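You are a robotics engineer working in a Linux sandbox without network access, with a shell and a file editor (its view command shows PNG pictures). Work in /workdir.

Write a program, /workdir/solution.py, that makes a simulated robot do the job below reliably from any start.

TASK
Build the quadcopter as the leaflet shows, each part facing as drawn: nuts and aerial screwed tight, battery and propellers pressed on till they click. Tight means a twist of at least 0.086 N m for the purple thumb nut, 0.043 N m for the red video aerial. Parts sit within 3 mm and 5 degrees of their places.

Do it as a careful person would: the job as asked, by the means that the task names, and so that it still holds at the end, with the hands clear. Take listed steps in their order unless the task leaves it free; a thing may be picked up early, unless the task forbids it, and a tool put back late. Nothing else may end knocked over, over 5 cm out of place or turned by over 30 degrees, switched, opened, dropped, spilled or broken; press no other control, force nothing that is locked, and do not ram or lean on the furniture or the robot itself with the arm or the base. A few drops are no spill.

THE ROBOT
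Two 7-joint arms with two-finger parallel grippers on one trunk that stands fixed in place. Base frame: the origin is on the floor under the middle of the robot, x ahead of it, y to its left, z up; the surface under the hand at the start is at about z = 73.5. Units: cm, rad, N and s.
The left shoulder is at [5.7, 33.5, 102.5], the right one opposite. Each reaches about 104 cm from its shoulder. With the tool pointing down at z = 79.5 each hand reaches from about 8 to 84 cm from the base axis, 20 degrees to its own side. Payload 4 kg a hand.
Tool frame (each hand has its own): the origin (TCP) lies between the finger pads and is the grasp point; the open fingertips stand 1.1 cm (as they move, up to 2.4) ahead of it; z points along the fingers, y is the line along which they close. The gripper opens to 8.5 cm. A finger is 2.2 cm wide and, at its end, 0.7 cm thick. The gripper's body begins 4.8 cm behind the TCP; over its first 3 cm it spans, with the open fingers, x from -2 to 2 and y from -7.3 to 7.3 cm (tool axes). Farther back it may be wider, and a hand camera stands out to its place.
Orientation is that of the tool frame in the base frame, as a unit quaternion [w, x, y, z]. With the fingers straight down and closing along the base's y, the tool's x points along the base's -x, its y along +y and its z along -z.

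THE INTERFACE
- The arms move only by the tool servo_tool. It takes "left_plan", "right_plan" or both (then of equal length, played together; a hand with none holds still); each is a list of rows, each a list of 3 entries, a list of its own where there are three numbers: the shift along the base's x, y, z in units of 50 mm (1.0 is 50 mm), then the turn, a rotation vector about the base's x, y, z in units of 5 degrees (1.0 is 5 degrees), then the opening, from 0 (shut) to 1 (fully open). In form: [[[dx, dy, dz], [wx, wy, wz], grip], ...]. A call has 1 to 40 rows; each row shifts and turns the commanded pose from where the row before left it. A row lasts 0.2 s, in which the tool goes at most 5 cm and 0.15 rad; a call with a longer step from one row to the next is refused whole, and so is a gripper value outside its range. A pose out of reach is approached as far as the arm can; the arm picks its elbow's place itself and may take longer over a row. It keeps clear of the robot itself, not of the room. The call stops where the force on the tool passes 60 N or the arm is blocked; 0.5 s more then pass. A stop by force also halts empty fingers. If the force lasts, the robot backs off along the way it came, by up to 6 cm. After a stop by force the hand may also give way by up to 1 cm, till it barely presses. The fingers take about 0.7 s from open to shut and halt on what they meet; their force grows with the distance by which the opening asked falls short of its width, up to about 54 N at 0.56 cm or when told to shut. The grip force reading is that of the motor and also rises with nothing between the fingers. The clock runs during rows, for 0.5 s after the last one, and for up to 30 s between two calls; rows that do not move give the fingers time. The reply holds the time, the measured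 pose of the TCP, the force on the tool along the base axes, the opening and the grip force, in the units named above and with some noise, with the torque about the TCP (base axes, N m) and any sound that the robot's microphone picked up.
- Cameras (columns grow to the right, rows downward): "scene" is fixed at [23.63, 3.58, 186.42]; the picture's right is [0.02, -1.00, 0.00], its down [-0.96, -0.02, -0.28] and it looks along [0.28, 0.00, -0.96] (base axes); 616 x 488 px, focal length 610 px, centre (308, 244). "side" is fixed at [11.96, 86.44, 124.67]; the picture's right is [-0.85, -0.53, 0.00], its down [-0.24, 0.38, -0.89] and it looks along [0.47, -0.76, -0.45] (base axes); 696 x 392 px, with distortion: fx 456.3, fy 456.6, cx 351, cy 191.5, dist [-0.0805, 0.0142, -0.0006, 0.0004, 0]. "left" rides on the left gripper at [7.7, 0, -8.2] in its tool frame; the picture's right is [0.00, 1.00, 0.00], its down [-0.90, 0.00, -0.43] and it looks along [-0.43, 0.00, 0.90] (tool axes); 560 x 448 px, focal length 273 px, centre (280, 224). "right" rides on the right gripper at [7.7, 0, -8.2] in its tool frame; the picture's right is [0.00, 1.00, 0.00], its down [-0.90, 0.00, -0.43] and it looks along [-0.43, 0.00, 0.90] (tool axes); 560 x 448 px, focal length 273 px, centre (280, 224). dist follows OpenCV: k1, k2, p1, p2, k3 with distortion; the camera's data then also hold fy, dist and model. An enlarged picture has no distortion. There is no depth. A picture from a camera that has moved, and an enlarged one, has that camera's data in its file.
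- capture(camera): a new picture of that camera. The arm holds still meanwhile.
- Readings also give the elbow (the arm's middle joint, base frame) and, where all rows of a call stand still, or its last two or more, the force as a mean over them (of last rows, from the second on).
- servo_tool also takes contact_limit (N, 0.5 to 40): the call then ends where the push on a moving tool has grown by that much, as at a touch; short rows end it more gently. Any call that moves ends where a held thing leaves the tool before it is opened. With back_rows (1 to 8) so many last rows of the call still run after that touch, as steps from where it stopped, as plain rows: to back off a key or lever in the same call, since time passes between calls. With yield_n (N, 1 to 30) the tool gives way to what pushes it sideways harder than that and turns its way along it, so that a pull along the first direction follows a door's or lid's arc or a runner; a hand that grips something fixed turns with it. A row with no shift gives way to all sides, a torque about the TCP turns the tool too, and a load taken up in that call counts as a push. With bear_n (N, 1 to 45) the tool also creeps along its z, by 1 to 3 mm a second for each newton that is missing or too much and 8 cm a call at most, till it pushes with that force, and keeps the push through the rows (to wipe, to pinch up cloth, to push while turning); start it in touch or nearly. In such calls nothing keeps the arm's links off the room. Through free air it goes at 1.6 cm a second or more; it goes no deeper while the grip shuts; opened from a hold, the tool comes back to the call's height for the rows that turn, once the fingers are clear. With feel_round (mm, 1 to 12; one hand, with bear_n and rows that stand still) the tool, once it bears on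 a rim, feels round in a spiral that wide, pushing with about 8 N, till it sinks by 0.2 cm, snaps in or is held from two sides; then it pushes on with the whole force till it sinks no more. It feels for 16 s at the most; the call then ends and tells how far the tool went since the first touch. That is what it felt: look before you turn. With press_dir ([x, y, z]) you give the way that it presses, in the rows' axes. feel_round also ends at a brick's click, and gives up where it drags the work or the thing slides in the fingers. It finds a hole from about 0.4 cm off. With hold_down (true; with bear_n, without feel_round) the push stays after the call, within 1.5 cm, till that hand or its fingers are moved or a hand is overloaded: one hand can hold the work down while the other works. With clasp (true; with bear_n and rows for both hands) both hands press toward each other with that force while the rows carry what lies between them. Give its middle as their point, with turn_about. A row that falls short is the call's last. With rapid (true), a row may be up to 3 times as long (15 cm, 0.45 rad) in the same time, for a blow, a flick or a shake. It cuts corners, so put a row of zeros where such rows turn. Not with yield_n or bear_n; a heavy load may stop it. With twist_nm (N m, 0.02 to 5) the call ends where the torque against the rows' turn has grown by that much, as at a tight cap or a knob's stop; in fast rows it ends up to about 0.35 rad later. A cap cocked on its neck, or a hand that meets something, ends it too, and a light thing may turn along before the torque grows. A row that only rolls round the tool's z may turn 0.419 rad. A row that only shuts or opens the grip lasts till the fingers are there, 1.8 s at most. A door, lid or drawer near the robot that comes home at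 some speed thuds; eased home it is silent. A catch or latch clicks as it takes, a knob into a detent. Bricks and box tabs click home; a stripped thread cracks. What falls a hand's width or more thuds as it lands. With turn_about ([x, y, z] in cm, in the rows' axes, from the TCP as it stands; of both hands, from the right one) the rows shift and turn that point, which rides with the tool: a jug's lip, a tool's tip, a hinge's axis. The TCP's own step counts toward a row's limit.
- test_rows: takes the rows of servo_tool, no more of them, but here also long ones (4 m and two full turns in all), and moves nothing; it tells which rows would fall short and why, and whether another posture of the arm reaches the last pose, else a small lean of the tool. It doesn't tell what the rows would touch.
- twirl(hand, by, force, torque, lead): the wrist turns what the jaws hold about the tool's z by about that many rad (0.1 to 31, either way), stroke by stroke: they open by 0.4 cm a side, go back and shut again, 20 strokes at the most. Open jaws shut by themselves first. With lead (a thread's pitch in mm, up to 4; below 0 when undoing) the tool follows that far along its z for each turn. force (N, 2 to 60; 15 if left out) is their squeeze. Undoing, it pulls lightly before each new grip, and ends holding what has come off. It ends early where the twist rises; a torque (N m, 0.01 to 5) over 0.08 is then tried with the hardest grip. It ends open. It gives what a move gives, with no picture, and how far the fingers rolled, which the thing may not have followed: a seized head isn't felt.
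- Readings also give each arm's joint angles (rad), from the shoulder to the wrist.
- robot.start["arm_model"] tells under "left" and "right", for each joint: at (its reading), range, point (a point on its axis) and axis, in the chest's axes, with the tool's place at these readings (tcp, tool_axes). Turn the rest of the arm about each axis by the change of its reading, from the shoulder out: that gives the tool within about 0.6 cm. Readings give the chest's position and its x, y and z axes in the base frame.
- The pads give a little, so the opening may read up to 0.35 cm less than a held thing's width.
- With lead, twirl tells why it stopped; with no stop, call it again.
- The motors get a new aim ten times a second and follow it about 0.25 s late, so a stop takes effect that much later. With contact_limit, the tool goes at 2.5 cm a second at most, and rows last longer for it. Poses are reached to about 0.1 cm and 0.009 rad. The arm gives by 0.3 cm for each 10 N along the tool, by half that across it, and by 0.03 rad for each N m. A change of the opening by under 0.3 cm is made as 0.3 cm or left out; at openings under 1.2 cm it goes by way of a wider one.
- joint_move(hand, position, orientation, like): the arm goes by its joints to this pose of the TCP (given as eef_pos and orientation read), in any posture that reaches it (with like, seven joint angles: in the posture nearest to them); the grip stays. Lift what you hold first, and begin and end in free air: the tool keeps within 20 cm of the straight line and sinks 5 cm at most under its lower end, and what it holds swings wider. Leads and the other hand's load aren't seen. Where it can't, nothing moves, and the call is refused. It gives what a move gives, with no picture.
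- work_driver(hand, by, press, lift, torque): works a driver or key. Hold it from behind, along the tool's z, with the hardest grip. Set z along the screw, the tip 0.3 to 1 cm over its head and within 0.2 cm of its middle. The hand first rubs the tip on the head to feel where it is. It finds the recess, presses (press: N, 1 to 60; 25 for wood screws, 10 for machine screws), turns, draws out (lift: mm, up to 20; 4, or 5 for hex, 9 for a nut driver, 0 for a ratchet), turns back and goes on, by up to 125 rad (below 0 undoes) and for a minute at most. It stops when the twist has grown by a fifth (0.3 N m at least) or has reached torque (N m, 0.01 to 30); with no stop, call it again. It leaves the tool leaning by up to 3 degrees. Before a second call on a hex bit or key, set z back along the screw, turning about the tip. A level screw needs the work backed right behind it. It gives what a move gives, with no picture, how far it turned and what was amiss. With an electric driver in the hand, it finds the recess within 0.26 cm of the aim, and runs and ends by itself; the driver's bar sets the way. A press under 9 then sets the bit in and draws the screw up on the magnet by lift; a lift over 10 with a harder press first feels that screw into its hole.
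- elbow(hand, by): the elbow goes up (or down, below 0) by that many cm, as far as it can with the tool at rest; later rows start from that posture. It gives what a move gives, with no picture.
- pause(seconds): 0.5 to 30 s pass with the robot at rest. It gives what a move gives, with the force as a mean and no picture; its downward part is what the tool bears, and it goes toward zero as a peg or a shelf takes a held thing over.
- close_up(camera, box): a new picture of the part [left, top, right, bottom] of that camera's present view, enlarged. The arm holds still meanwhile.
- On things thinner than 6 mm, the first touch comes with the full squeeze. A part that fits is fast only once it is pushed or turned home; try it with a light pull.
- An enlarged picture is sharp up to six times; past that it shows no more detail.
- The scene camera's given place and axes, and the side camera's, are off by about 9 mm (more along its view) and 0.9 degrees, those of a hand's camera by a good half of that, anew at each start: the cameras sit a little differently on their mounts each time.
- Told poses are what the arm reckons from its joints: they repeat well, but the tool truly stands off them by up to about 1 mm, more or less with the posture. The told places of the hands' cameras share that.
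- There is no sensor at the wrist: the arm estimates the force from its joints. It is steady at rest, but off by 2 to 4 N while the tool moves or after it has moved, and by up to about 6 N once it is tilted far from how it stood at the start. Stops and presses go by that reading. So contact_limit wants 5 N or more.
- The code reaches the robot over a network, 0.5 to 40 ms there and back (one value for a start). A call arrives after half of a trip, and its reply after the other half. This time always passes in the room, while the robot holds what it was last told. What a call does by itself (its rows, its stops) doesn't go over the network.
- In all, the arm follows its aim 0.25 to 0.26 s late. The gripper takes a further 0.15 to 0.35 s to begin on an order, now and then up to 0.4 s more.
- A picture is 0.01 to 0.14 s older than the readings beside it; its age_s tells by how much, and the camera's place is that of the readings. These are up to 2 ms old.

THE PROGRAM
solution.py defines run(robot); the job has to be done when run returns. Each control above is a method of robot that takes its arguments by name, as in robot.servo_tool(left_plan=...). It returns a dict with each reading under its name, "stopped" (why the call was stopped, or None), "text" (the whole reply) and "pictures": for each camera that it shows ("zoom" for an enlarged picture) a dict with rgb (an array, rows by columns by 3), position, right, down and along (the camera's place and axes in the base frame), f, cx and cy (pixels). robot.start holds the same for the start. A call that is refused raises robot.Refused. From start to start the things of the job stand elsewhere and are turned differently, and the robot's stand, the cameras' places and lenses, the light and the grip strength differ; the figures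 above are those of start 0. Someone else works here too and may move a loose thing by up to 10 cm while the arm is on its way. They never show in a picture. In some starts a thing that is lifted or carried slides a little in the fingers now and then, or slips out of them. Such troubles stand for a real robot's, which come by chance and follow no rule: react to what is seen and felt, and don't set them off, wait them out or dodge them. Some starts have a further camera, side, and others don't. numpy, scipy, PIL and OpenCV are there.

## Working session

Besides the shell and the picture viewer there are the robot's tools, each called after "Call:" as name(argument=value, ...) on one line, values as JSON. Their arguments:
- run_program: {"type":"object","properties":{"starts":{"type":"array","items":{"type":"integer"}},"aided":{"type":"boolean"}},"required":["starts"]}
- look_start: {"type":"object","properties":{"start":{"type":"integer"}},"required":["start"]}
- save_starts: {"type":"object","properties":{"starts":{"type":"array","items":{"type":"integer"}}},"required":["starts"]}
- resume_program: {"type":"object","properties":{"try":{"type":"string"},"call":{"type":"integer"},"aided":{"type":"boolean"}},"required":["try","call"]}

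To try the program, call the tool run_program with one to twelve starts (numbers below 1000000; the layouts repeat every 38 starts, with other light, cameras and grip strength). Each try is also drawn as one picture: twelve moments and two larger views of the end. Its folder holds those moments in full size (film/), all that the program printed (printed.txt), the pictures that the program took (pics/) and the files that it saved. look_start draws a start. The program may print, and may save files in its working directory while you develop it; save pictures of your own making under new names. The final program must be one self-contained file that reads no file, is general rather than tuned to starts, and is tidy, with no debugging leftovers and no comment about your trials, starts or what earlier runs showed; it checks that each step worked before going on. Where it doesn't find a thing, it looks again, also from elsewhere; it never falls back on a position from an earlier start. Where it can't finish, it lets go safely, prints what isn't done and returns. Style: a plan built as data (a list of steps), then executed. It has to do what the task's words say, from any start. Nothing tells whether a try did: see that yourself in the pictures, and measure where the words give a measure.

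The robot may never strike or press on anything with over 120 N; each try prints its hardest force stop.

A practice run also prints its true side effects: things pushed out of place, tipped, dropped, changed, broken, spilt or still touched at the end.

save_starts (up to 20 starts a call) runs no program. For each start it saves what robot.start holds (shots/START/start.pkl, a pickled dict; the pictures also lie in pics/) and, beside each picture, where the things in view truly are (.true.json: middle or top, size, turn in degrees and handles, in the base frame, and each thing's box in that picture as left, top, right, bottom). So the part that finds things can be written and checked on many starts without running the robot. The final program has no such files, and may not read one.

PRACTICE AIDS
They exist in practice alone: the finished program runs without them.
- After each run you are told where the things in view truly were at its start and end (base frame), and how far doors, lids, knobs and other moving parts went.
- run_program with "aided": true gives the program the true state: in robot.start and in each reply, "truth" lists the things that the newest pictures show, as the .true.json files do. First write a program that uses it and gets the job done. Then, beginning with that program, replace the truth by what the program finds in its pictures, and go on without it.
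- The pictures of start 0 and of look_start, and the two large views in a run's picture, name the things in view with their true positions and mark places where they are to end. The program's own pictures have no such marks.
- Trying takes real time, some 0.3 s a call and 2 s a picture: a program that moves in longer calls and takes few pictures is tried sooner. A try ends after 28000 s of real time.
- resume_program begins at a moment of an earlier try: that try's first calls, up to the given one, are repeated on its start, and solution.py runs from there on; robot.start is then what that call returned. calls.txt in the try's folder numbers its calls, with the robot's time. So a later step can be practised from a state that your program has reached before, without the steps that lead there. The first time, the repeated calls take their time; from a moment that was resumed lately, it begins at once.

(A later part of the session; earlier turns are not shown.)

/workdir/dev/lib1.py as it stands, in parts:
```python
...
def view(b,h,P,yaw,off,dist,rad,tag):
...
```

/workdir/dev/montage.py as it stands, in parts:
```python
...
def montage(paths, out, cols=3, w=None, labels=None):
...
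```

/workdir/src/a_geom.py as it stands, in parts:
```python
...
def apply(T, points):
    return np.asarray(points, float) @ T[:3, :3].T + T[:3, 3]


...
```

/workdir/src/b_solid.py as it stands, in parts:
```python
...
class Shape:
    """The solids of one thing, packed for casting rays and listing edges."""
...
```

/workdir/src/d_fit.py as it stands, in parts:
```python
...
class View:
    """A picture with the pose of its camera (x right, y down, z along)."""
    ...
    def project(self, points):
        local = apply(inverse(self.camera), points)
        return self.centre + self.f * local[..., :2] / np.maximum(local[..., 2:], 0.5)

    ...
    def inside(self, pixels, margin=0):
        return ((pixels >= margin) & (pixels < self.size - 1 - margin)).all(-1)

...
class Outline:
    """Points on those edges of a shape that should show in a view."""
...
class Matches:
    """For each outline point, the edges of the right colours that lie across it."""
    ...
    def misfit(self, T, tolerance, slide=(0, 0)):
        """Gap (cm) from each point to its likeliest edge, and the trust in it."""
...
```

```bash
cd /workdir && cat src/d_fit.py src/e_hand.py dev/x_collect.py
```

```text
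# ----------------------------------------------------------------------------
# Measuring: the edges of a shape are fitted to the edges in a picture.
# ----------------------------------------------------------------------------

# Colour contrast is judged mostly by hue, since glare and shade change brightness.
CONTRAST = np.array([[0.13, 0.13, 0.13], [-0.5, 1.0, -0.5], [0.7, 0.0, -0.7]])


class View:
    """A picture with the pose of its camera (x right, y down, z along)."""

    def __init__(self, picture, correction=np.eye(4)):
        axes = np.column_stack([picture[key] for key in ("right", "down", "along")])
        self.told = pose(Rotation.from_matrix(axes).as_matrix(), picture["position"])
        self.camera = self.told @ correction
        self.rgb = picture["rgb"]
        self.f = picture["f"]
        self.centre = np.array([picture["cx"], picture["cy"]]) - 0.5
        self.size = np.array(self.rgb.shape[1::-1])
        self.blurred = {}

    @property
    def eye(self):
        return self.camera[:3, 3]

    def project(self, points):
        local = apply(inverse(self.camera), points)
        return self.centre + self.f * local[..., :2] / np.maximum(local[..., 2:], 0.5)

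    def rays(self, pixels):
        local = (np.asarray(pixels, float) - self.centre) / self.f
        return unit(np.concatenate([local, np.ones_like(local[..., :1])], -1)) @ self.camera[:3, :3].T

    def on_level(self, pixels, z):
        rays = self.rays(pixels)
        return self.eye + rays * (z - self.eye[2]) / np.minimum(rays[..., 2:], -0.05)

    def inside(self, pixels, margin=0):
        return ((pixels >= margin) & (pixels < self.size - 1 - margin)).all(-1)

    def colours(self, pixels, blur):
        blur = max(0.5, round(2 * blur) / 2)
        if blur not in self.blurred:
            self.blurred[blur] = cv2.GaussianBlur(np.float32(self.rgb @ CONTRAST.T), (0, 0), blur)
        return cv2.remap(self.blurred[blur], np.float32(pixels), None, cv2.INTER_LINEAR,
                         borderMode=cv2.BORDER_REPLICATE)

    def expect(self, scene, pixels):
        """Distance, paint and colour to be expected at the pixels; a scene lists (shape, pose)."""
        rays = self.rays(pixels)
        reach, paint = np.full(len(rays), np.inf), np.full(len(rays), MAT)
        facing_up = np.ones(len(rays))
        for shape, T in scene:
            r, p, normal = shape.cast(apply(inverse(T), self.eye), rays @ T[:3, :3])
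            nearer = r < reach
            reach[nearer], paint[nearer] = r[nearer], p[nearer]
            facing_up[nearer] = normal[nearer] @ T[2, :3]
        shade = 0.6 + 0.4 * np.clip(facing_up, -0.4, 1)
        return reach, paint, (PAINT_RGB[paint] * shade[:, None]) @ CONTRAST.T


class Outline:
    """Points on those edges of a shape that should show in a view."""

    def __init__(self, view, shape, T, others=(), count=700):
        eye = apply(inverse(T), view.eye)
        facing = shape.planes[:, :3] @ eye > shape.planes[:, 3]
        first, second = shape.edges[:, 2], shape.edges[:, 3]
        bend = (shape.planes[first, :3] * shape.planes[second, :3]).sum(1)
        edges = shape.edges[(facing[first] != facing[second]) | (facing[first] & (bend < 0.5))]
        ends = view.project(apply(T, shape.points[edges[:, :2]]))
        lengths = np.linalg.norm(ends[:, 1] - ends[:, 0], axis=1)
        marks = np.r_[0, np.cumsum(lengths)]
        along = np.arange(0.5, marks[-1], max(2.0, min(8.0, marks[-1] / (3 * count))))
        which = np.searchsorted(marks, along) - 1
        share = ((along - marks[which]) / lengths[which])[:, None]
        corners = edges[which, :2]
        points = shape.points[corners[:, 0]] * (1 - share) + shape.points[corners[:, 1]] * share
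        normals = unit(ends[which, 1] - ends[which, 0])[:, ::-1] * [1, -1]
        pixels = view.project(apply(T, points))
        keep = view.inside(pixels, 4)
        corners, share, points, normals, pixels = (a[keep] for a in (corners, share, points, normals, pixels))

        distance = np.linalg.norm(points - eye, axis=1)
        aside = normals * (0.02 * view.f / distance)[:, None]
        reach, paint, colour = (a.reshape(2, len(points), *a.shape[1:]) for a in view.expect(
            [(shape, T), *others], np.concatenate([pixels - aside, pixels + aside])))
        change = colour[1] - colour[0]
        mirrors_mat = (paint == STEEL).any(0) & (paint == MAT).any(0)
        keep = ((reach.min(0) > distance - 0.2) & (paint != UNSURE).all(0) & ~mirrors_mat
                & (np.linalg.norm(change, axis=1) > 12))
        self.corners, self.share = corners[keep], share[keep]
        self.points, self.normals = points[keep], normals[keep]
        self.change, self.paints = unit(change[keep]), paint[:, keep]

    def __len__(self):
        return len(self.points)


class Matches:
    """For each outline point, the edges of the right colours that lie across it."""

    def __init__(self, view, outline, T, span):
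        self.view, self.points, self.normals = view, outline.points, outline.normals
        placed = apply(T, outline.points)
        self.pixels = view.project(placed)
        self.scale = view.f / np.linalg.norm(placed - view.eye, axis=1)
        stride = max(0.5, span * np.median(self.scale) / 14)
        self.offsets = np.arange(-15, 16) * stride
        across = self.pixels[:, None] + self.normals[:, None] * self.offsets[:, None]
        sideways = self.normals[:, None, ::-1] * [1, -1] * max(1.0, stride)
        profile = sum(view.colours(across + k * sideways, 0.6 * stride) for k in (-1, 0, 1)) / 3
        slope = (profile[:, 2:] - profile[:, :-2]) * max(1.0, 1 / stride)
        agreeing = (slope * outline.change[:, None]).sum(2)
        strength = np.linalg.norm(slope, axis=2)
        self.evidence = np.maximum(agreeing, 0) ** 2 / (strength ** 2 + 8.0 ** 2)
        before, here, after = agreeing[:, :-2], agreeing[:, 1:-1], agreeing[:, 2:]
        peaks = (here > before) & (here >= after) & view.inside(across[:, 2:-2], 1)
        bulge = np.where(peaks, before - 2 * here + after, -1)
        self.places = self.offsets[2:-2] + stride * 0.5 * (before - after) / bulge * peaks
        self.weights = self.evidence[:, 1:-1] * peaks

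    def best_slide(self):
        """The shift in the picture (pixels) that lays the outline best on the edges."""
        steps = np.arange(-12, 13)
        slides = np.stack(np.meshgrid(steps, steps), -1).reshape(-1, 2)
        slides = slides[np.linalg.norm(slides, axis=1) <= 12]
        columns = np.rint(slides @ self.normals.T).astype(int) + 14
        votes = self.evidence[np.arange(len(self.normals)), columns].mean(1)
        return slides[votes.argmax()] * (self.offsets[1] - self.offsets[0])

    def misfit(self, T, tolerance, slide=(0, 0)):
        """Gap (cm) from each point to its likeliest edge, and the trust in it."""
        moved = ((self.view.project(apply(T, self.points)) - self.pixels) * self.normals).sum(1)
        gaps = (self.places - moved[:, None]) / self.scale[:, None]
        expected = (self.normals @ slide / self.scale)[:, None]
        likelihood = self.weights * np.exp(-0.5 * ((gaps - expected) / tolerance) ** 2)
        rows, best = np.arange(len(gaps)), likelihood.argmax(1)
        return gaps[rows, best], likelihood[rows, best]

    def equations(self, T, pivot):
        """How a small shift, and turn about the pivot, moves each point across its edge."""
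        placed = apply(T, self.points)
        camera = self.view.camera
        local = apply(inverse(camera), placed)
        lean = (self.normals * local[:, :2]).sum(1) / local[:, 2]
        across = np.c_[self.normals, -lean] * (self.view.f / local[:, 2] / self.scale)[:, None]
        across = across @ camera[:3, :3].T
        return np.c_[across, np.cross(placed - pivot, across)]


class Fit:
    """A measured pose, the share of the outline that lies on edges, and the precision."""

    def __init__(self, T, score=0.0, seen=0, information=None):
        self.pose, self.score, self.seen, self.information = T, score, seen, information


def fit(views, shape, guess, others=(), slack=(1, 1, 0.02, 0.05, 0.05, 10), span=0.5, prior=None):
    """Fit a shape to the views, starting within span of the truth.

    The slack tells how far the pose may stray from the prior: along the base's
    axes (cm), then about them (degrees).
    """
    prior = guess if prior is None else prior
    stiffness = 1 / np.r_[slack[:3], np.radians(slack[3:])] ** 2
    coarseness = max(np.linalg.norm(apply(guess, shape.middle) - view.eye) / view.f for view in views)
    finest = max(0.02, 0.9 * coarseness)
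    T, first = guess, True
    while True:
        tolerance = max(finest, span / 4)
        outlines = [(view, Outline(view, shape, T, others)) for view in views]
        found = [Matches(view, outline, T, 4 * tolerance) for view, outline in outlines if len(outline) > 10]
        if not found:
            return Fit(guess)
        slides = [m.best_slide() if first else np.zeros(2) for m in found]
        for narrowing in (0.7, 0.85, 0.7, 0.6, 0.5):
            pivot = apply(T, shape.middle)
            rows = np.concatenate([m.equations(T, pivot) for m in found])
            gaps, trust = np.concatenate([m.misfit(T, max(0.8 * finest, narrowing * tolerance), slide)
                                          for m, slide in zip(found, slides)], 1)
            slides = [np.zeros(2)] * len(found)
            weights = trust / (trust + 0.15) / (2.5 * tolerance) ** 2 * min(1.0, 400 / len(gaps))
            strayed = np.r_[pivot - apply(prior, shape.middle), to_step(T @ inverse(prior))[3:]]
            information = rows.T @ (rows * weights[:, None])
            step = np.linalg.solve(information + np.diag(stiffness), rows.T @ (weights * gaps) - stiffness * strayed)
            T = shift(*pivot) @ from_step(step) @ shift(*-pivot) @ T
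        if span <= 2 * finest:
            break
        span, first = span / 2, False
    trust = np.concatenate([m.misfit(T, 1.5 * finest)[1] for m in found])
    return Fit(T, float(np.mean(trust > 0.2)), len(trust), information)


# ----------------------------------------------------------------------------
# The hands: reach, motion and pictures.
# ----------------------------------------------------------------------------

DOWN = turn("y", 180)
FULL_OPENING = 8.5
CAMERA_MOUNT = pose([[0, -0.9026, -0.4305], [1, 0, 0], [0, -0.4305, 0.9026]], (7.695, 0, -8.084))
UPPER_ARM, FOREARM, WRIST = 42.1, 31.4, 31.0


class Trouble(Exception):
    """A step did not go as planned."""


def tool_at(place, yaw, lean=0.0):
    """A tool pointing down; a lean tips it away from its camera's side, which goes down."""
    return shift(*place) @ turn("z", yaw) @ turn("y", -lean) @ DOWN


def lean_and_yaw(T):
    """Split a tool's orientation into a lean (rotation vector) and a yaw."""
    axis = np.cross(-UP, T[:3, 2])
    lean = unit(axis) * np.arctan2(np.linalg.norm(axis), -T[2, 2])
    return lean, yaw_of(from_step(np.r_[0, 0, 0, -lean]) @ T @ DOWN)


class Hand:
    def __init__(self, robot, name, readings):
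        self.robot, self.name, self.readings = robot, name, readings
        self.side = 1 if name == "left" else -1
        self.shoulder = np.add(robot.start["chest position"], robot.start["arm_model"][name]["point"][1])
        self.opening = min(FULL_OPENING, self.width)
        self.correction = np.eye(4)
        self.bias = np.zeros(3)
        self.load = None

    def reading(self, key):
        return self.readings[f"{self.name}_{key}"]

    @property
    def width(self):
        return self.reading("grip_width")

    @property
    def tool(self):
        rotation = Rotation.from_quat(np.roll(self.reading("orientation"), -1)).as_matrix()
        return pose(rotation, self.reading("eef_pos") + self.bias)

    @property
    def mount(self):
        return CAMERA_MOUNT @ self.correction

    def send(self, control, **arguments):
        reply = getattr(self.robot, control)(**arguments)
        self.readings.update(reply)
        return reply

    # Reach

    def bearing(self, T):
        return np.degrees(np.arctan2(*(apply(T, (0, 0, -WRIST)) - self.shoulder)[1::-1]))

    def posture(self, T):
        """The arm's stretch, the wrist's bend and its roll for a tool pose, with the elbow up."""
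        to_wrist = apply(T, (0, 0, -WRIST)) - self.shoulder
        stretch = np.linalg.norm(to_wrist)
        ahead = to_wrist / stretch
        along = min(UPPER_ARM, (stretch ** 2 + UPPER_ARM ** 2 - FOREARM ** 2) / (2 * stretch))
        elbow = ahead * along + unit(UP - ahead * ahead[2]) * np.sqrt(UPPER_ARM ** 2 - along ** 2)
        forearm = T[:3, :3].T @ unit(to_wrist - elbow)
        return stretch, np.degrees(np.arccos(forearm[2])), np.degrees(np.arctan2(forearm[1], forearm[0]))

    def strain(self, T):
        """How awkward a tool pose is for the arm: 0 when easy, above 1 when out of reach."""
        stretch, bend, roll = self.posture(T)
        return max(0, (stretch - 64) / 8, (36 - stretch) / 8, (bend - 100) / 14, (25 - bend) / 15,
                   (abs(roll) - 135) / 28)

    # Motion

    def route(self, start, goal):
        """Poses from start to goal, turning the way that keeps the wrist within its range."""
        (lean0, yaw0), (lean1, yaw1) = lean_and_yaw(start), lean_and_yaw(goal)
        roll0 = self.posture(start)[2]
        if np.allclose(start, self.tool, atol=1e-6):
            measured = -self.side * np.degrees(self.reading("joint angles")[6])
            roll0 = measured + wrap(roll0 - measured)
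        expected = self.posture(goal)[2] - roll0 + wrap(self.bearing(goal) - self.bearing(start))
        spin = expected + wrap(yaw1 - yaw0 - expected)
        if abs(wrap(spin)) < 10:
            spin = wrap(spin)
        way = goal[:3, 3] - start[:3, 3]
        angle = abs(spin) + np.degrees(np.linalg.norm(lean1 - lean0))
        count = max(1, int(np.ceil(max(np.linalg.norm(way) / 3.5, angle / 7.5))))
        return [from_step(np.r_[start[:3, 3] + s * way, lean0 + s * (lean1 - lean0)])
                @ turn("z", yaw0 + s * spin) @ DOWN for s in np.arange(1, count + 1) / count]

    def row(self, step=(0, 0, 0), rotation=(0, 0, 0)):
        return [[float(d) / 5 for d in step], [float(np.degrees(w)) / 5 for w in rotation],
                float(np.clip(self.opening / FULL_OPENING, 0, 1))]

    def play(self, rows, **options):
        for first in range(0, len(rows), 40):
            reply = self.send("servo_tool", **{f"{self.name}_plan": rows[first:first + 40]}, **options)
            if reply["stopped"]:
                break
        return reply

    def go(self, *goals, **options):
        """Move through the goals; whether it got there undisturbed."""
        poses = [self.tool]
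        for goal in goals:
            poses += self.route(poses[-1], goal)
        rows = [self.row(b[:3, 3] - a[:3, 3], to_step(b @ inverse(a))[3:]) for a, b in zip(poses, poses[1:])]
        return not self.play(rows, **options)["stopped"]

    def slide(self, way, stride=2.0, **options):
        """Move straight by a vector, in rows of that length."""
        count = max(1, int(np.ceil(np.linalg.norm(way) / stride)))
        return self.play([self.row(np.asarray(way) / count)] * count, **options)

    def miss(self, goal):
        """By how much the tool is off a pose, turns counted at a lever of 5 cm."""
        step = to_step(inverse(goal) @ self.tool)
        return max(np.linalg.norm(step[:3]), 5 * np.linalg.norm(step[3:]))

    def set_opening(self, width):
        self.opening = width
        self.play([self.row()])

    # Pictures

    def shoot(self, box):
        picture = self.robot.close_up(camera=self.name, box=[float(edge) for edge in box])["pictures"]["zoom"]
        view = View(picture, self.correction)
        view.tool = view.told @ inverse(CAMERA_MOUNT)
        self.bias = view.tool[:3, 3] - self.reading("eef_pos")
        return view

    def shoot_at(self, points, margin=0.8):
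        """An enlarged picture that just takes in the points."""
        lens = self.robot.start["pictures"][self.name]
        size = np.array(lens["rgb"].shape[1::-1], float)
        local = apply(inverse(self.tool @ self.mount), points)
        depth = np.maximum(local[:, 2:], 2.0)
        pixels, pad = (lens["cx"], lens["cy"]) + lens["f"] * local[:, :2] / depth, lens["f"] * margin / depth
        low, high = np.clip((pixels - pad).min(0), 0, size), np.clip((pixels + pad).max(0), 0, size)
        half = size / 2 * np.clip(((high - low) / size).max(), 1 / 6, 0.98)
        middle = np.clip((low + high) / 2, half, size - half)
        return self.shoot(np.round(np.r_[middle - half, middle + half], 1))


import pickle
def run(robot):
    rd=dict(robot.start); L,R=Hand(robot,'left',rd),Hand(robot,'right',rd); out=[]
    def keep(v,h,tag): out.append(dict(tag=tag,hand=h.name,q=h.reading('joint angles'),pic=dict(rgb=v.rgb,position=v.told[:3,3],right=v.told[:3,0],down=v.told[:3,1],along=v.told[:3,2],f=v.f,cx=v.centre[0]+.5,cy=v.centre[1]+.5)))
    def park(h): h.go(tool_at((40,52*h.side,108),90*h.side))
    for h in (L,R): h.go(shift(z=110-h.tool[2,3])@h.tool)
    park(R)
    for h in (L,R):
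        for y in (5,29,53):
            g=tool_at((55,y*h.side,112),90*h.side); h.go(g)
            if h.miss(g)>0.3 or y==5: print(round(h.miss(g),2),h.reading('joint angles'),round(h.posture(g)[2]))
            for x in (0,280): keep(h.shoot([x,40,x+280,264]),h,'survey')
        park(h)
    lp=robot.start['truth'][0]['centre']
    g=tool_at((55,lp[1]-3,108),-30,45); R.go(g); keep(R.shoot([60,0,500,352]),R,'leaf')
    pickle.dump(out,open('views.pkl','wb'))
```

```bash
cd /workdir && cat dev/montage.py && python -c "
import pickle,sys
sys.path.insert(0,'dev')
from montage import montage
ims=[];lab=[]
for s in (0,2,6,12,15,19,20,22):
    v=pickle.load(open(f'runs/011_start{s}/views.pkl','rb'))
    ims.append(v[-1]['pic']['rgb']);lab.append(str(s)); print(v[-1]['pic']['rgb'].shape,v[0]['pic']['rgb'].shape,v[0]['pic']['f'])
montage(ims,'dev/m.png',3,640,lab)
"; cat runs/011_start2/printed.txt
```

```text
import sys
from PIL import Image, ImageDraw
def montage(paths, out, cols=3, w=None, labels=None):
    ims=[Image.open(p).convert('RGB') if isinstance(p,str) else Image.fromarray(p) for p in paths]
    if w: ims=[i.resize((w,int(i.height*w/i.width)),Image.LANCZOS) for i in ims]
    W=max(i.width for i in ims);H=max(i.height for i in ims)
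    rows=(len(ims)+cols-1)//cols
    M=Image.new('RGB',(W*cols,H*rows))
    d=ImageDraw.Draw(M)
    for k,i in enumerate(ims):
        M.paste(i,((k%cols)*W,(k//cols)*H))
        t=labels[k] if labels else (paths[k][-34:] if isinstance(paths[k],str) else str(k))
        d.text(((k%cols)*W+3,(k//cols)*H+3),t,fill=(255,255,0),stroke_width=1,stroke_fill=(0,0,0))
    M.save(out)
if __name__=='__main__':
    out=sys.argv[1];cols=int(sys.argv[2]);w=int(sys.argv[3]) or None
    montage(sys.argv[4:],out,cols,w)
(448, 560, 3) (448, 560, 3) 545.2
(448, 560, 3) (448, 560, 3) 545.2
(448, 560, 3) (448, 560, 3) 545.2
(448, 560, 3) (448, 560, 3) 545.2
(448, 560, 3) (448, 560, 3) 545.2
(448, 560, 3) (448, 560, 3) 545.2
(448, 560, 3) (448, 560, 3) 545.2
(448, 560, 3) (448, 560, 3) 545.2
0.08 [0.438, 0.677, -0.236, 0.665, 0.15, 1.813, 0.983] -60
0.09 [0.307, 0.726, -0.672, 0.665, 0.443, 1.84, 0.853] 60
```

View /workdir/dev/m.png

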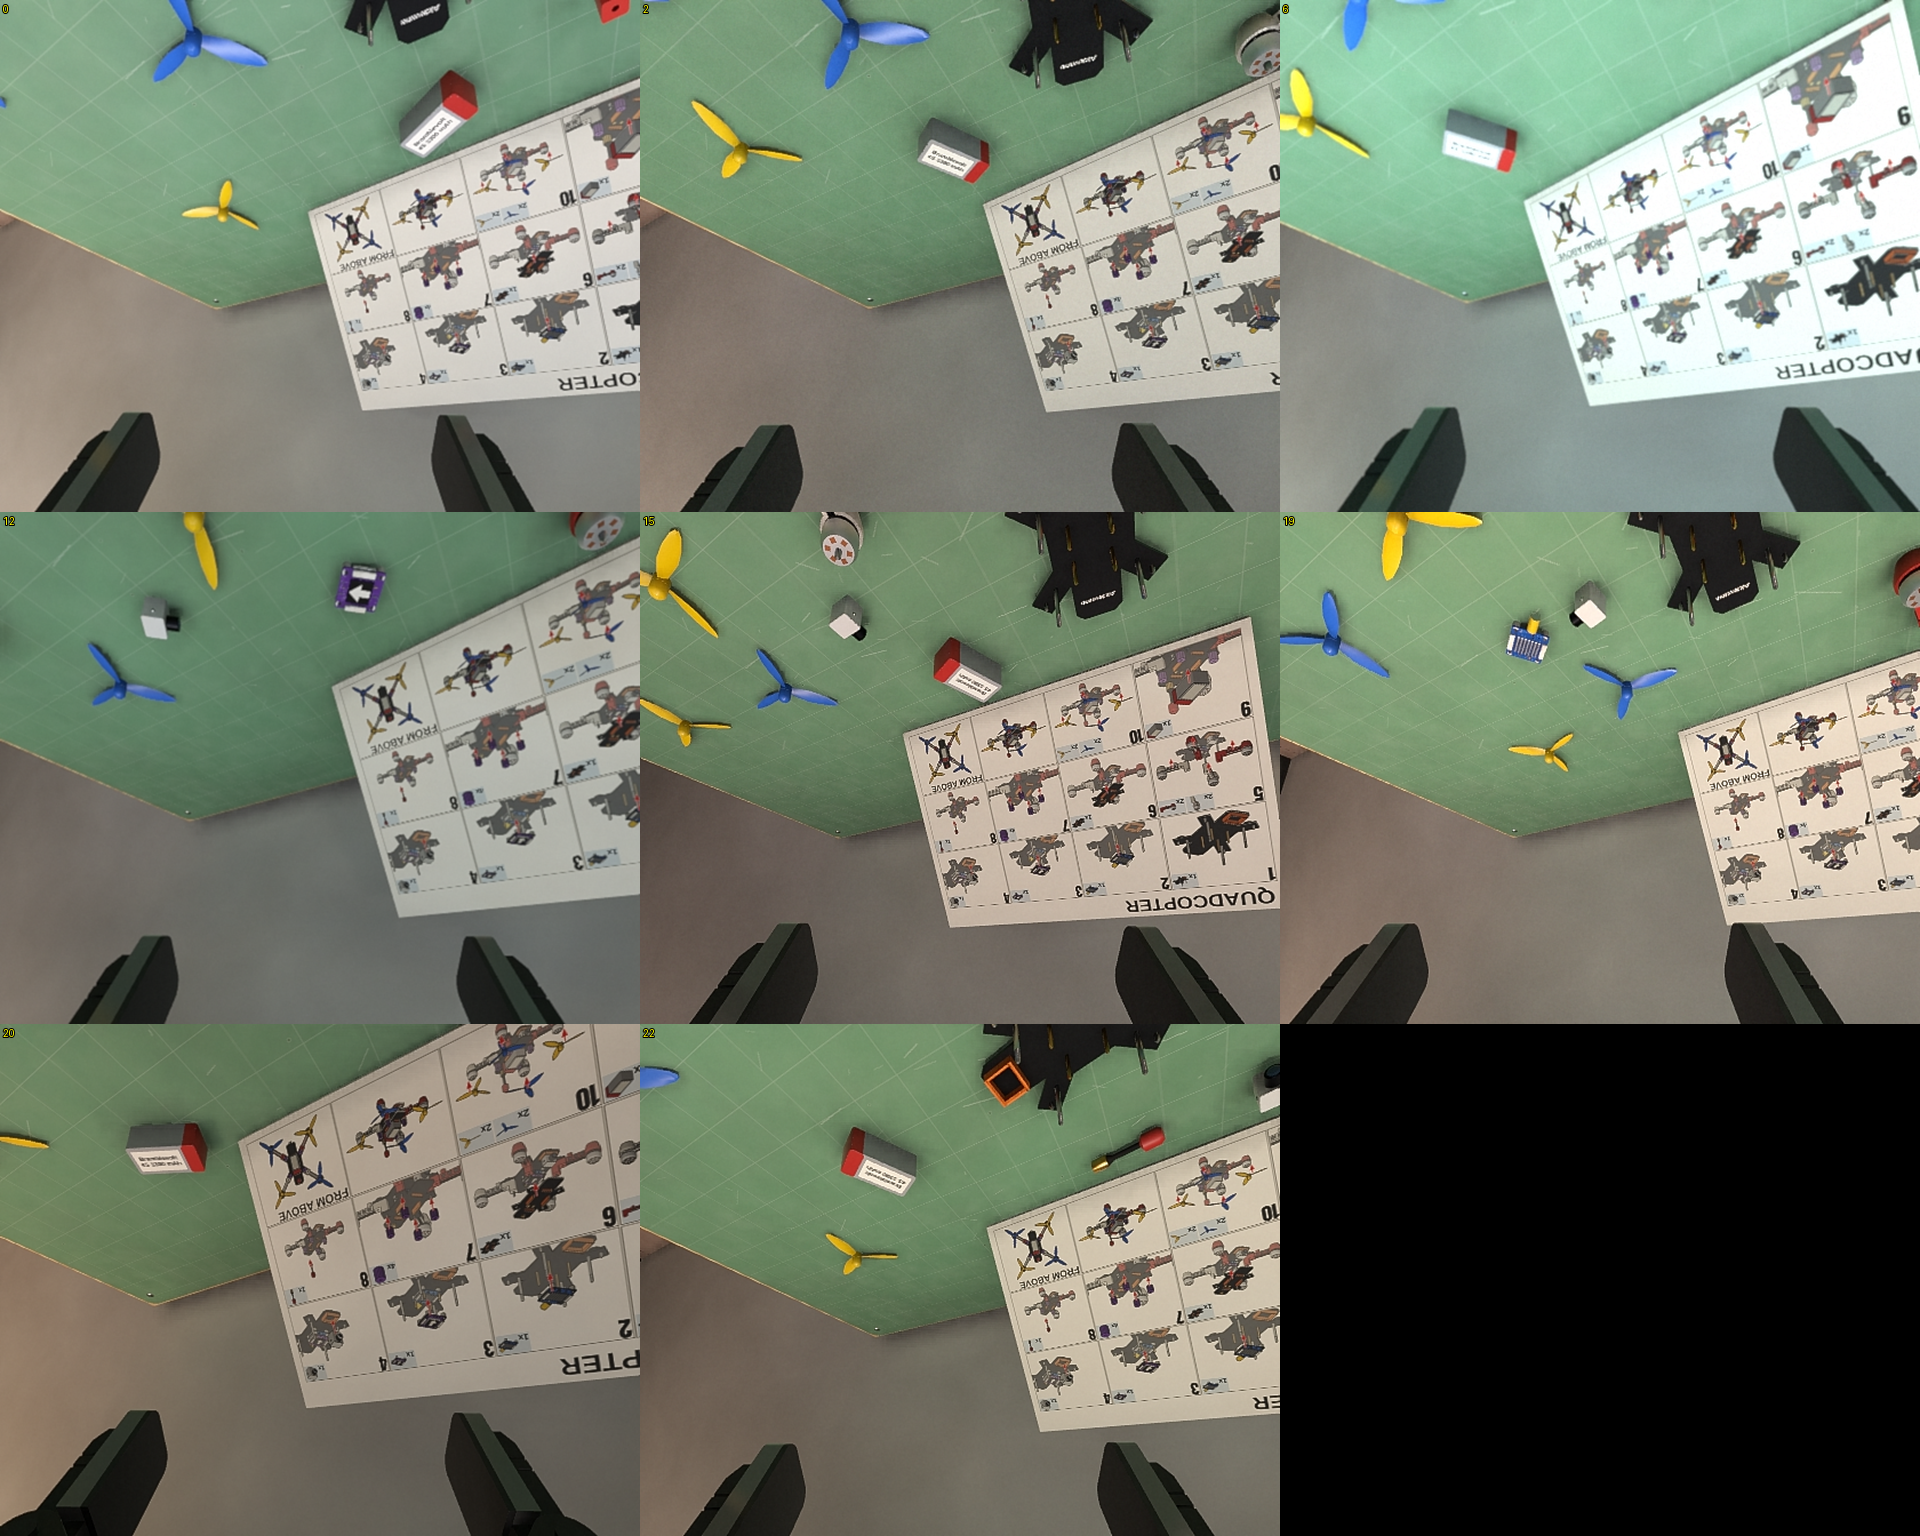

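```bash
cd /workdir && python -c "
import pickle,sys,numpy as np
sys.path.insert(0,'dev')
from montage import montage
ims=[];lab=[]
c={0:(350,225),2:(1030-640,218),6:(1565-1280,215),12:(385,700-512),15:(945-640,752-512),19:(1725-1280,748-512),20:(293,1162-1024),22:(1037-640,1247-1024)}
for s in c:
    v=pickle.load(open(f'runs/011_start{s}/views.pkl','rb'))
    x,y=[int(a*560/640) for a in c[s]]
    im=v[-1]['pic']['rgb'][max(0,y-100):y+70,x-50:x+200]
    ims.append(np.ascontiguousarray(im[::-1,::-1]));lab.append(str(s))
montage(ims,'dev/m.png',3,660,lab)
"
```

```text
(no output)
```

View /workdir/dev/m.png

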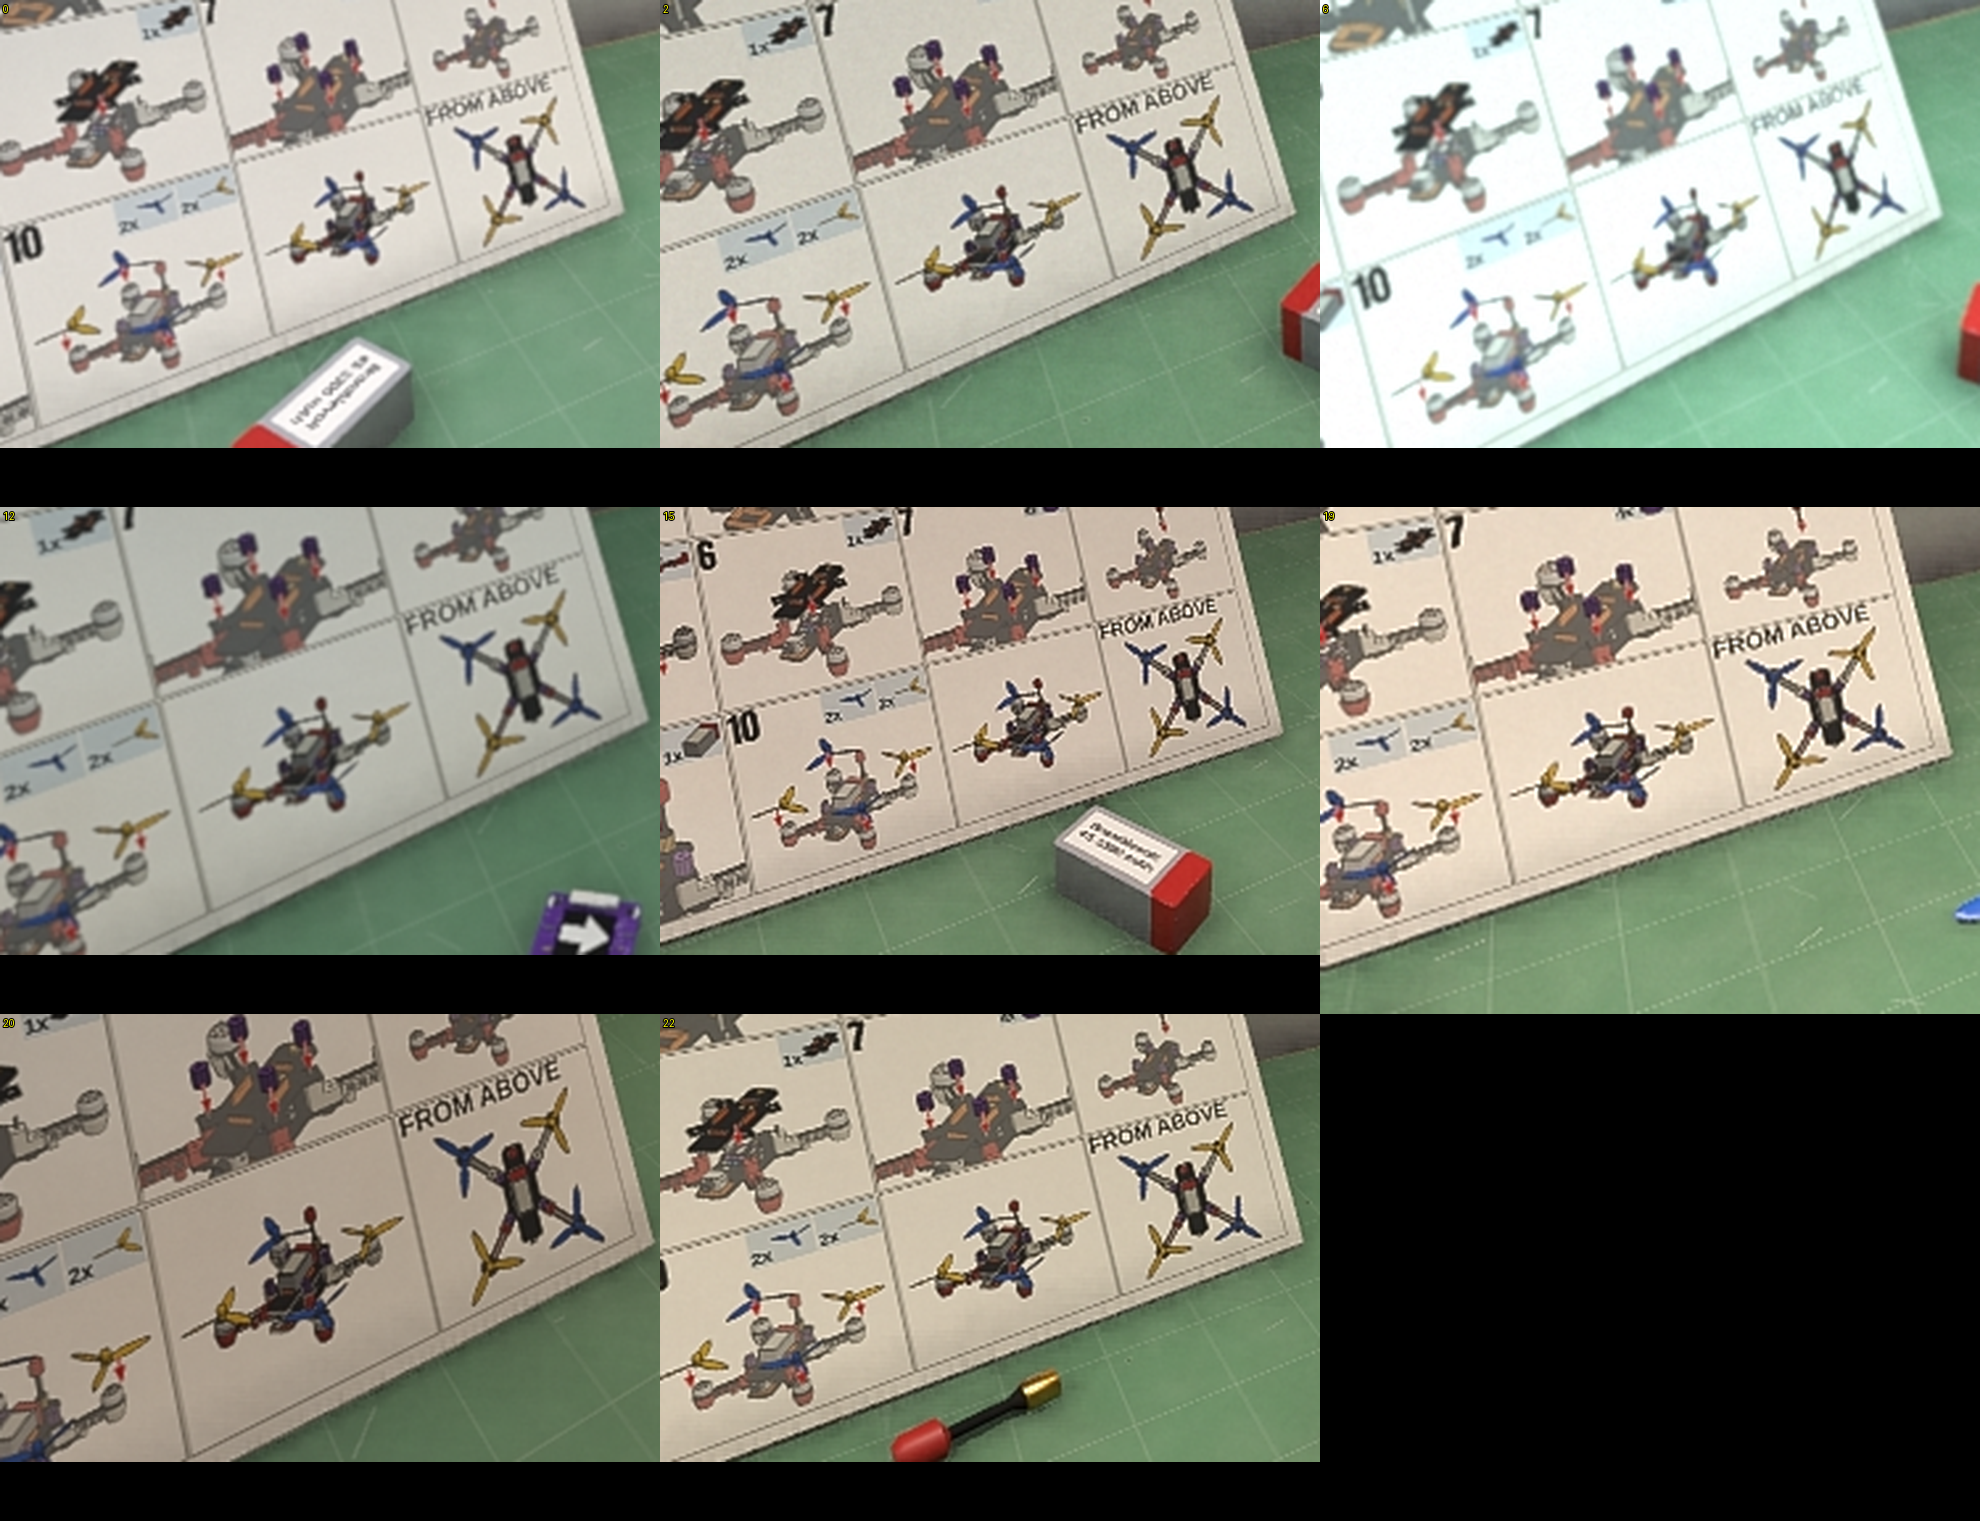

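```bash
cd /workdir && python -c "
import pickle,sys,numpy as np
sys.path.insert(0,'dev')
from montage import montage
v=pickle.load(open(f'runs/011_start22/views.pkl','rb'))
montage([a['pic']['rgb'] for a in v[:12]],'dev/m.png',4,480,[str(np.round(a['pic']['position'])) for a in v[:12]])
"
```

```text
(no output)
```

View /workdir/dev/m.png

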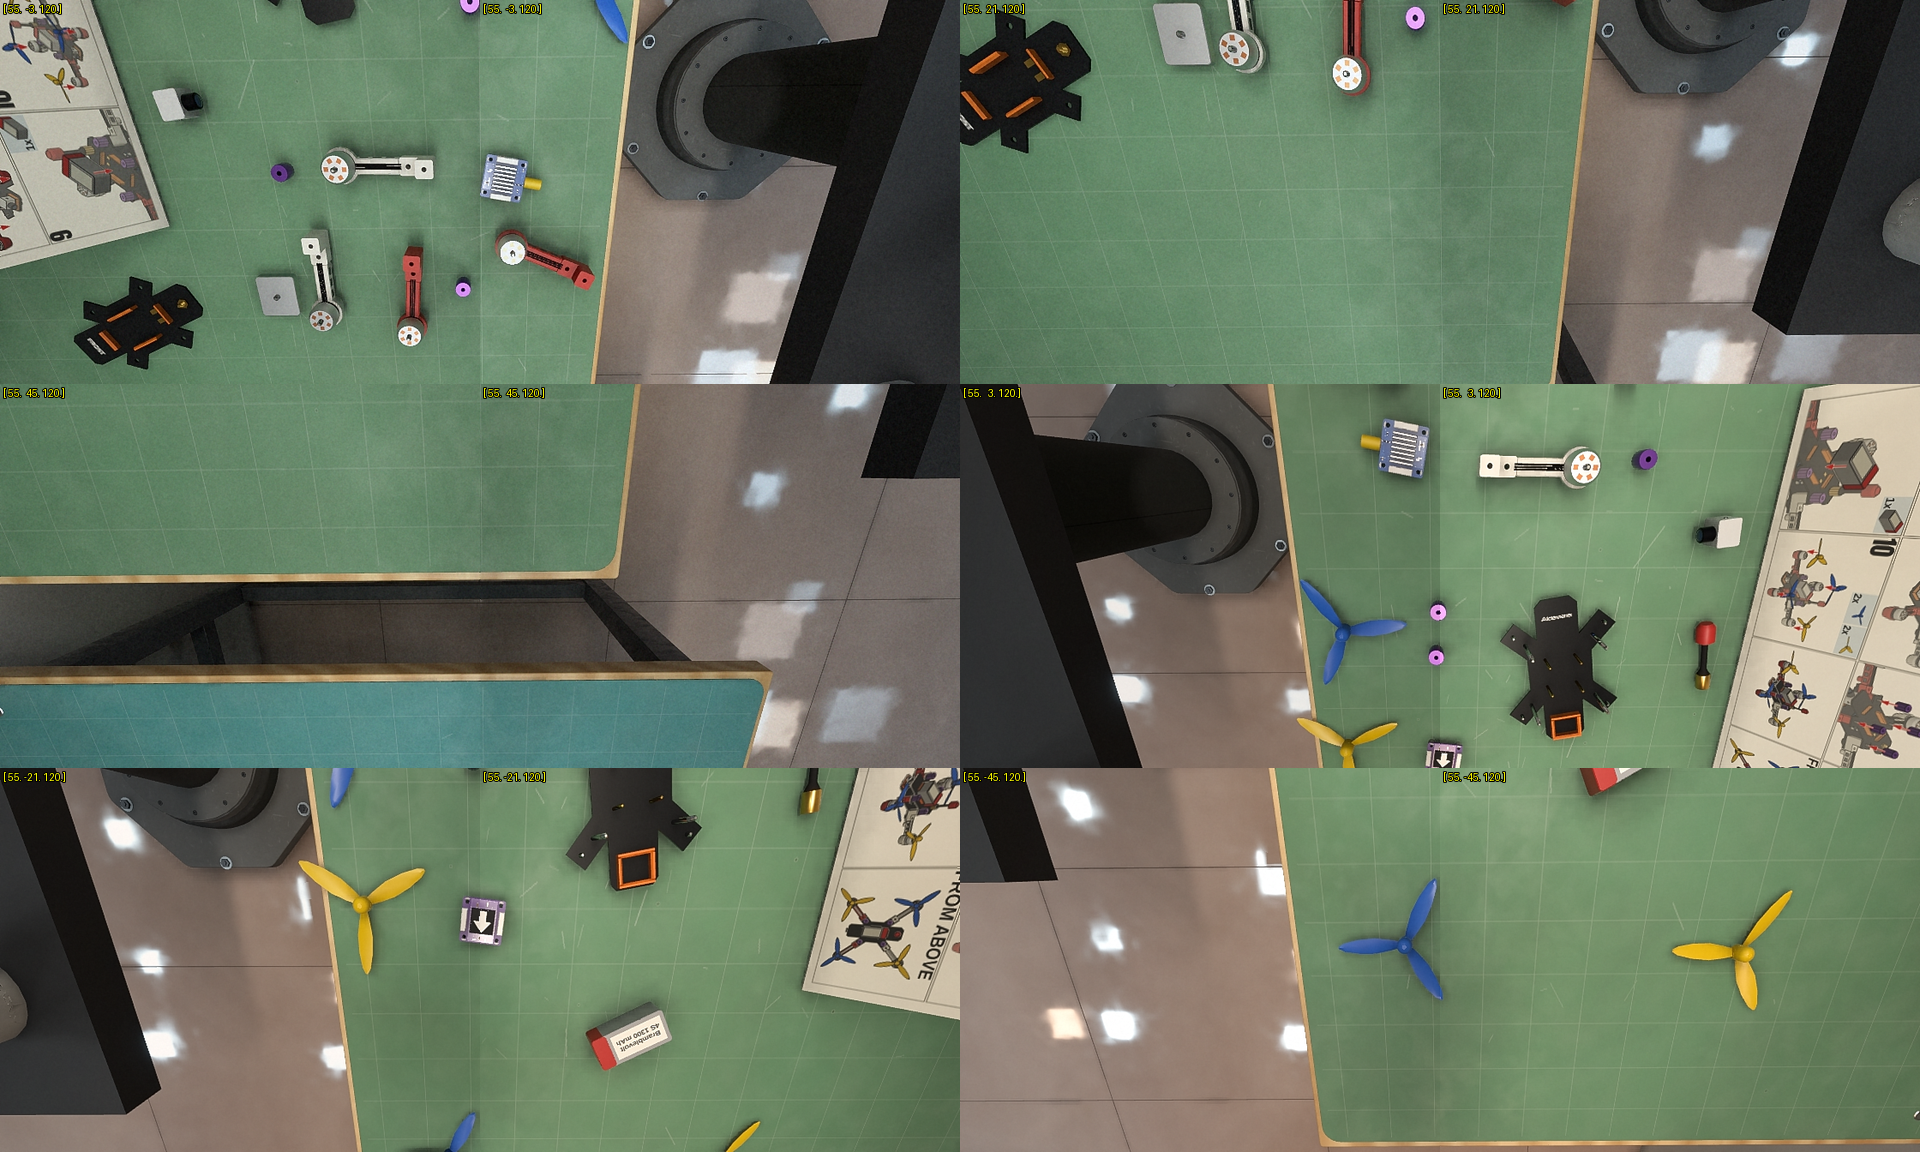

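```bash
cd /workdir && python - <<'E'
import json,glob
for s in (0,2,6,12,22):
    f=sorted(glob.glob(f'shots/{s}/pics/*scene.true.json'))[0]
    d=json.load(open(f))
    t=d if isinstance(d,list) else d.get('things',d)
    print(s,t[0])
print([ (a.get('name'),a.get('size')) for a in t])
E
cat dev/build.sh; sed -n '/def draw/,$p' dev/pmodels.py; ls runs/011_start0 runs/011_start0/film | head -30
```

```text
0 {'name': 'drone bottom plate', 'centre': [61.5, -3.2, 76.2], 'size': [11.6, 15.7, 5.4], 'yaw': -95.0, 'tilt': 0, 'foot_top_z': [73.5, 78.9], 'box': [320, 173, 384, 252]}
2 {'name': 'drone bottom plate', 'centre': [66.7, -12.9, 76.2], 'size': [11.6, 15.7, 5.4], 'yaw': -101.0, 'tilt': 0, 'foot_top_z': [73.5, 78.9], 'box': [175, 177, 245, 229]}
6 {'name': 'drone bottom plate', 'centre': [59.1, 11.1, 76.2], 'size': [11.6, 15.7, 5.4], 'yaw': -87.0, 'tilt': 0, 'foot_top_z': [73.5, 78.9], 'box': [287, 241, 377, 300]}
12 {'name': 'drone bottom plate', 'centre': [54.3, -10.0, 76.2], 'size': [11.6, 15.7, 5.4], 'yaw': -90.0, 'tilt': 0, 'foot_top_z': [73.5, 78.9], 'box': [298, 229, 385, 284]}
22 {'name': 'drone bottom plate', 'centre': [67.9, -15.4, 76.2], 'size': [11.6, 15.7, 5.4], 'yaw': 10.0, 'tilt': 0, 'foot_top_z': [73.5, 78.9], 'box': [261, 238, 330, 304]}
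[('drone bottom plate', [11.6, 15.7, 5.4]), ('blue motor driver board', [3.9, 5.5, 1.2]), ('purple flight controller', [3.9, 3.9, 1.2]), ('small drone camera', [2.4, 3.2, 2.6]), ('drone top plate', [9.6, 15.7, 1.3]), ('red motor arm', [10.1, 3.2, 5.0]), ('red motor arm', [10.1, 3.2, 5.0]), ('white motor arm', [10.1, 3.2, 5.0]), ('white motor arm', [10.1, 3.2, 5.0]), ('purple thumb nut', [1.6, 1.6, 1.8]), ('purple thumb nut', [1.6, 1.6, 1.8]), ('purple thumb nut', [1.6, 1.6, 1.8]), ('purple thumb nut', [1.6, 1.6, 1.8]), ('red video aerial', [1.8, 1.8, 7.2]), ('grey flight battery', [3.5, 7.2, 3.1]), ('yellow propeller', [9.6, 11.1, 2.2])]
#!/bin/bash
# usage: build.sh [extra files...] -> solution.py
cd /workdir; cat src/[a-z]_*.py "$@" > solution.py; python3 -m py_compile solution.py
def draw(view,shape,T,others=(),col=(255,0,255),im=None,zoom=1):
    if im is None: im=cv2.resize((255*(view.rgb/255.)**0.8).astype(np.uint8),None,fx=zoom,fy=zoom,interpolation=cv2.INTER_CUBIC)
    o=Outline(view,shape,T,others,count=3000)
    if len(o):
        g,t=Matches(view,o,T,0.1).misfit(T,0.04)
        for u,tt in zip((view.project(apply(T,o.points))+0.5)*zoom-0.5,t):
            cv2.circle(im,(int(u[0]*16),int(u[1]*16)),12,(0,255,255) if tt>0.2 else col,-1,cv2.LINE_AA,4)
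    return im
runs/011_start0:
calls.txt
film
film.png
pics
printed.txt
solution.py
views.pkl

runs/011_start0/film:
00_0s.png
01_5s.png
02_5s.png
03_11s.png
04_11s.png
05_16s.png
06_16s.png
07_21s.png
08_21s.png
09_28s.png
10_28s.png
11_28s.png
```

```bash
cd /workdir && cat > dev/lib.py <<'E'
import sys,glob,pickle,json,time
sys.path.insert(0,'/workdir/dev')
for f in sorted(glob.glob('/workdir/src/[a-z]_*.py')): exec(compile(open(f).read(),f,'exec'))
from montage import montage
def draw(view,shape,T,others=(),col=(255,0,255),im=None,zoom=1,span=0.1):
    if im is None: im=cv2.resize((255*(view.rgb/255.)**0.8).astype(np.uint8),None,fx=zoom,fy=zoom,interpolation=cv2.INTER_CUBIC)
    o=Outline(view,shape,T,others,count=3000)
    if len(o):
        g,t=Matches(view,o,T,span).misfit(T,0.4*span)
        for u,tt in zip((view.project(apply(T,o.points))+0.5)*zoom-0.5,t):
            cv2.circle(im,(int(u[0]*16),int(u[1]*16)),12,(0,255,255) if tt>0.2 else col,-1,cv2.LINE_AA,4)
    return im
def wire(view,solids,T,im=None,col=(255,0,255),zoom=1):
    if im is None: im=cv2.resize((255*(view.rgb/255.)**0.7).astype(np.uint8),None,fx=zoom,fy=zoom,interpolation=cv2.INTER_CUBIC)
    sh=Shape(solids); u=(view.project(apply(T,sh.points))+.5)*zoom-.5
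    for e in sh.edges: cv2.line(im,tuple(np.int32(u[e[0]]*16)),tuple(np.int32(u[e[1]]*16)),col,1,cv2.LINE_AA,4)
    return im
def truth(s):
    out={}
    for f in glob.glob(f'/workdir/shots/{s}/pics/*.true.json'):
        d=json.load(open(f))
        for a in (d if isinstance(d,list) else d['things']): out[(a['name'],tuple(a['centre']))]=a
    return list(out.values())
E
python - <<'E'
exec(open('dev/lib.py').read())
ims=[]
for s in (0,2,6,12,15,19,20,22):
    vs=[View(a['pic']) for a in pickle.load(open(f'runs/011_start{s}/views.pkl','rb'))[:12]]
    X,Y=np.meshgrid(np.arange(120,15,-.25),np.arange(75,-75,-.25),indexing='ij')
    P=np.stack([X,Y,X*0+73.5],-1); acc=np.zeros(X.shape+(3,)); best=np.full(X.shape,1e9)
    for v in vs:
        u=v.project(P); d=np.linalg.norm(P-v.eye,axis=-1); m=v.inside(u)&(d<best)
        acc[m]=cv2.remap(v.rgb,np.float32(u),None,cv2.INTER_LINEAR)[m]; best[m]=d[m]
    ims.append(acc.astype(np.uint8))
montage(ims,'dev/m.png',3,None,[str(s) for s in (0,2,6,12,15,19,20,22)])
E
```

```text
(no output)
```

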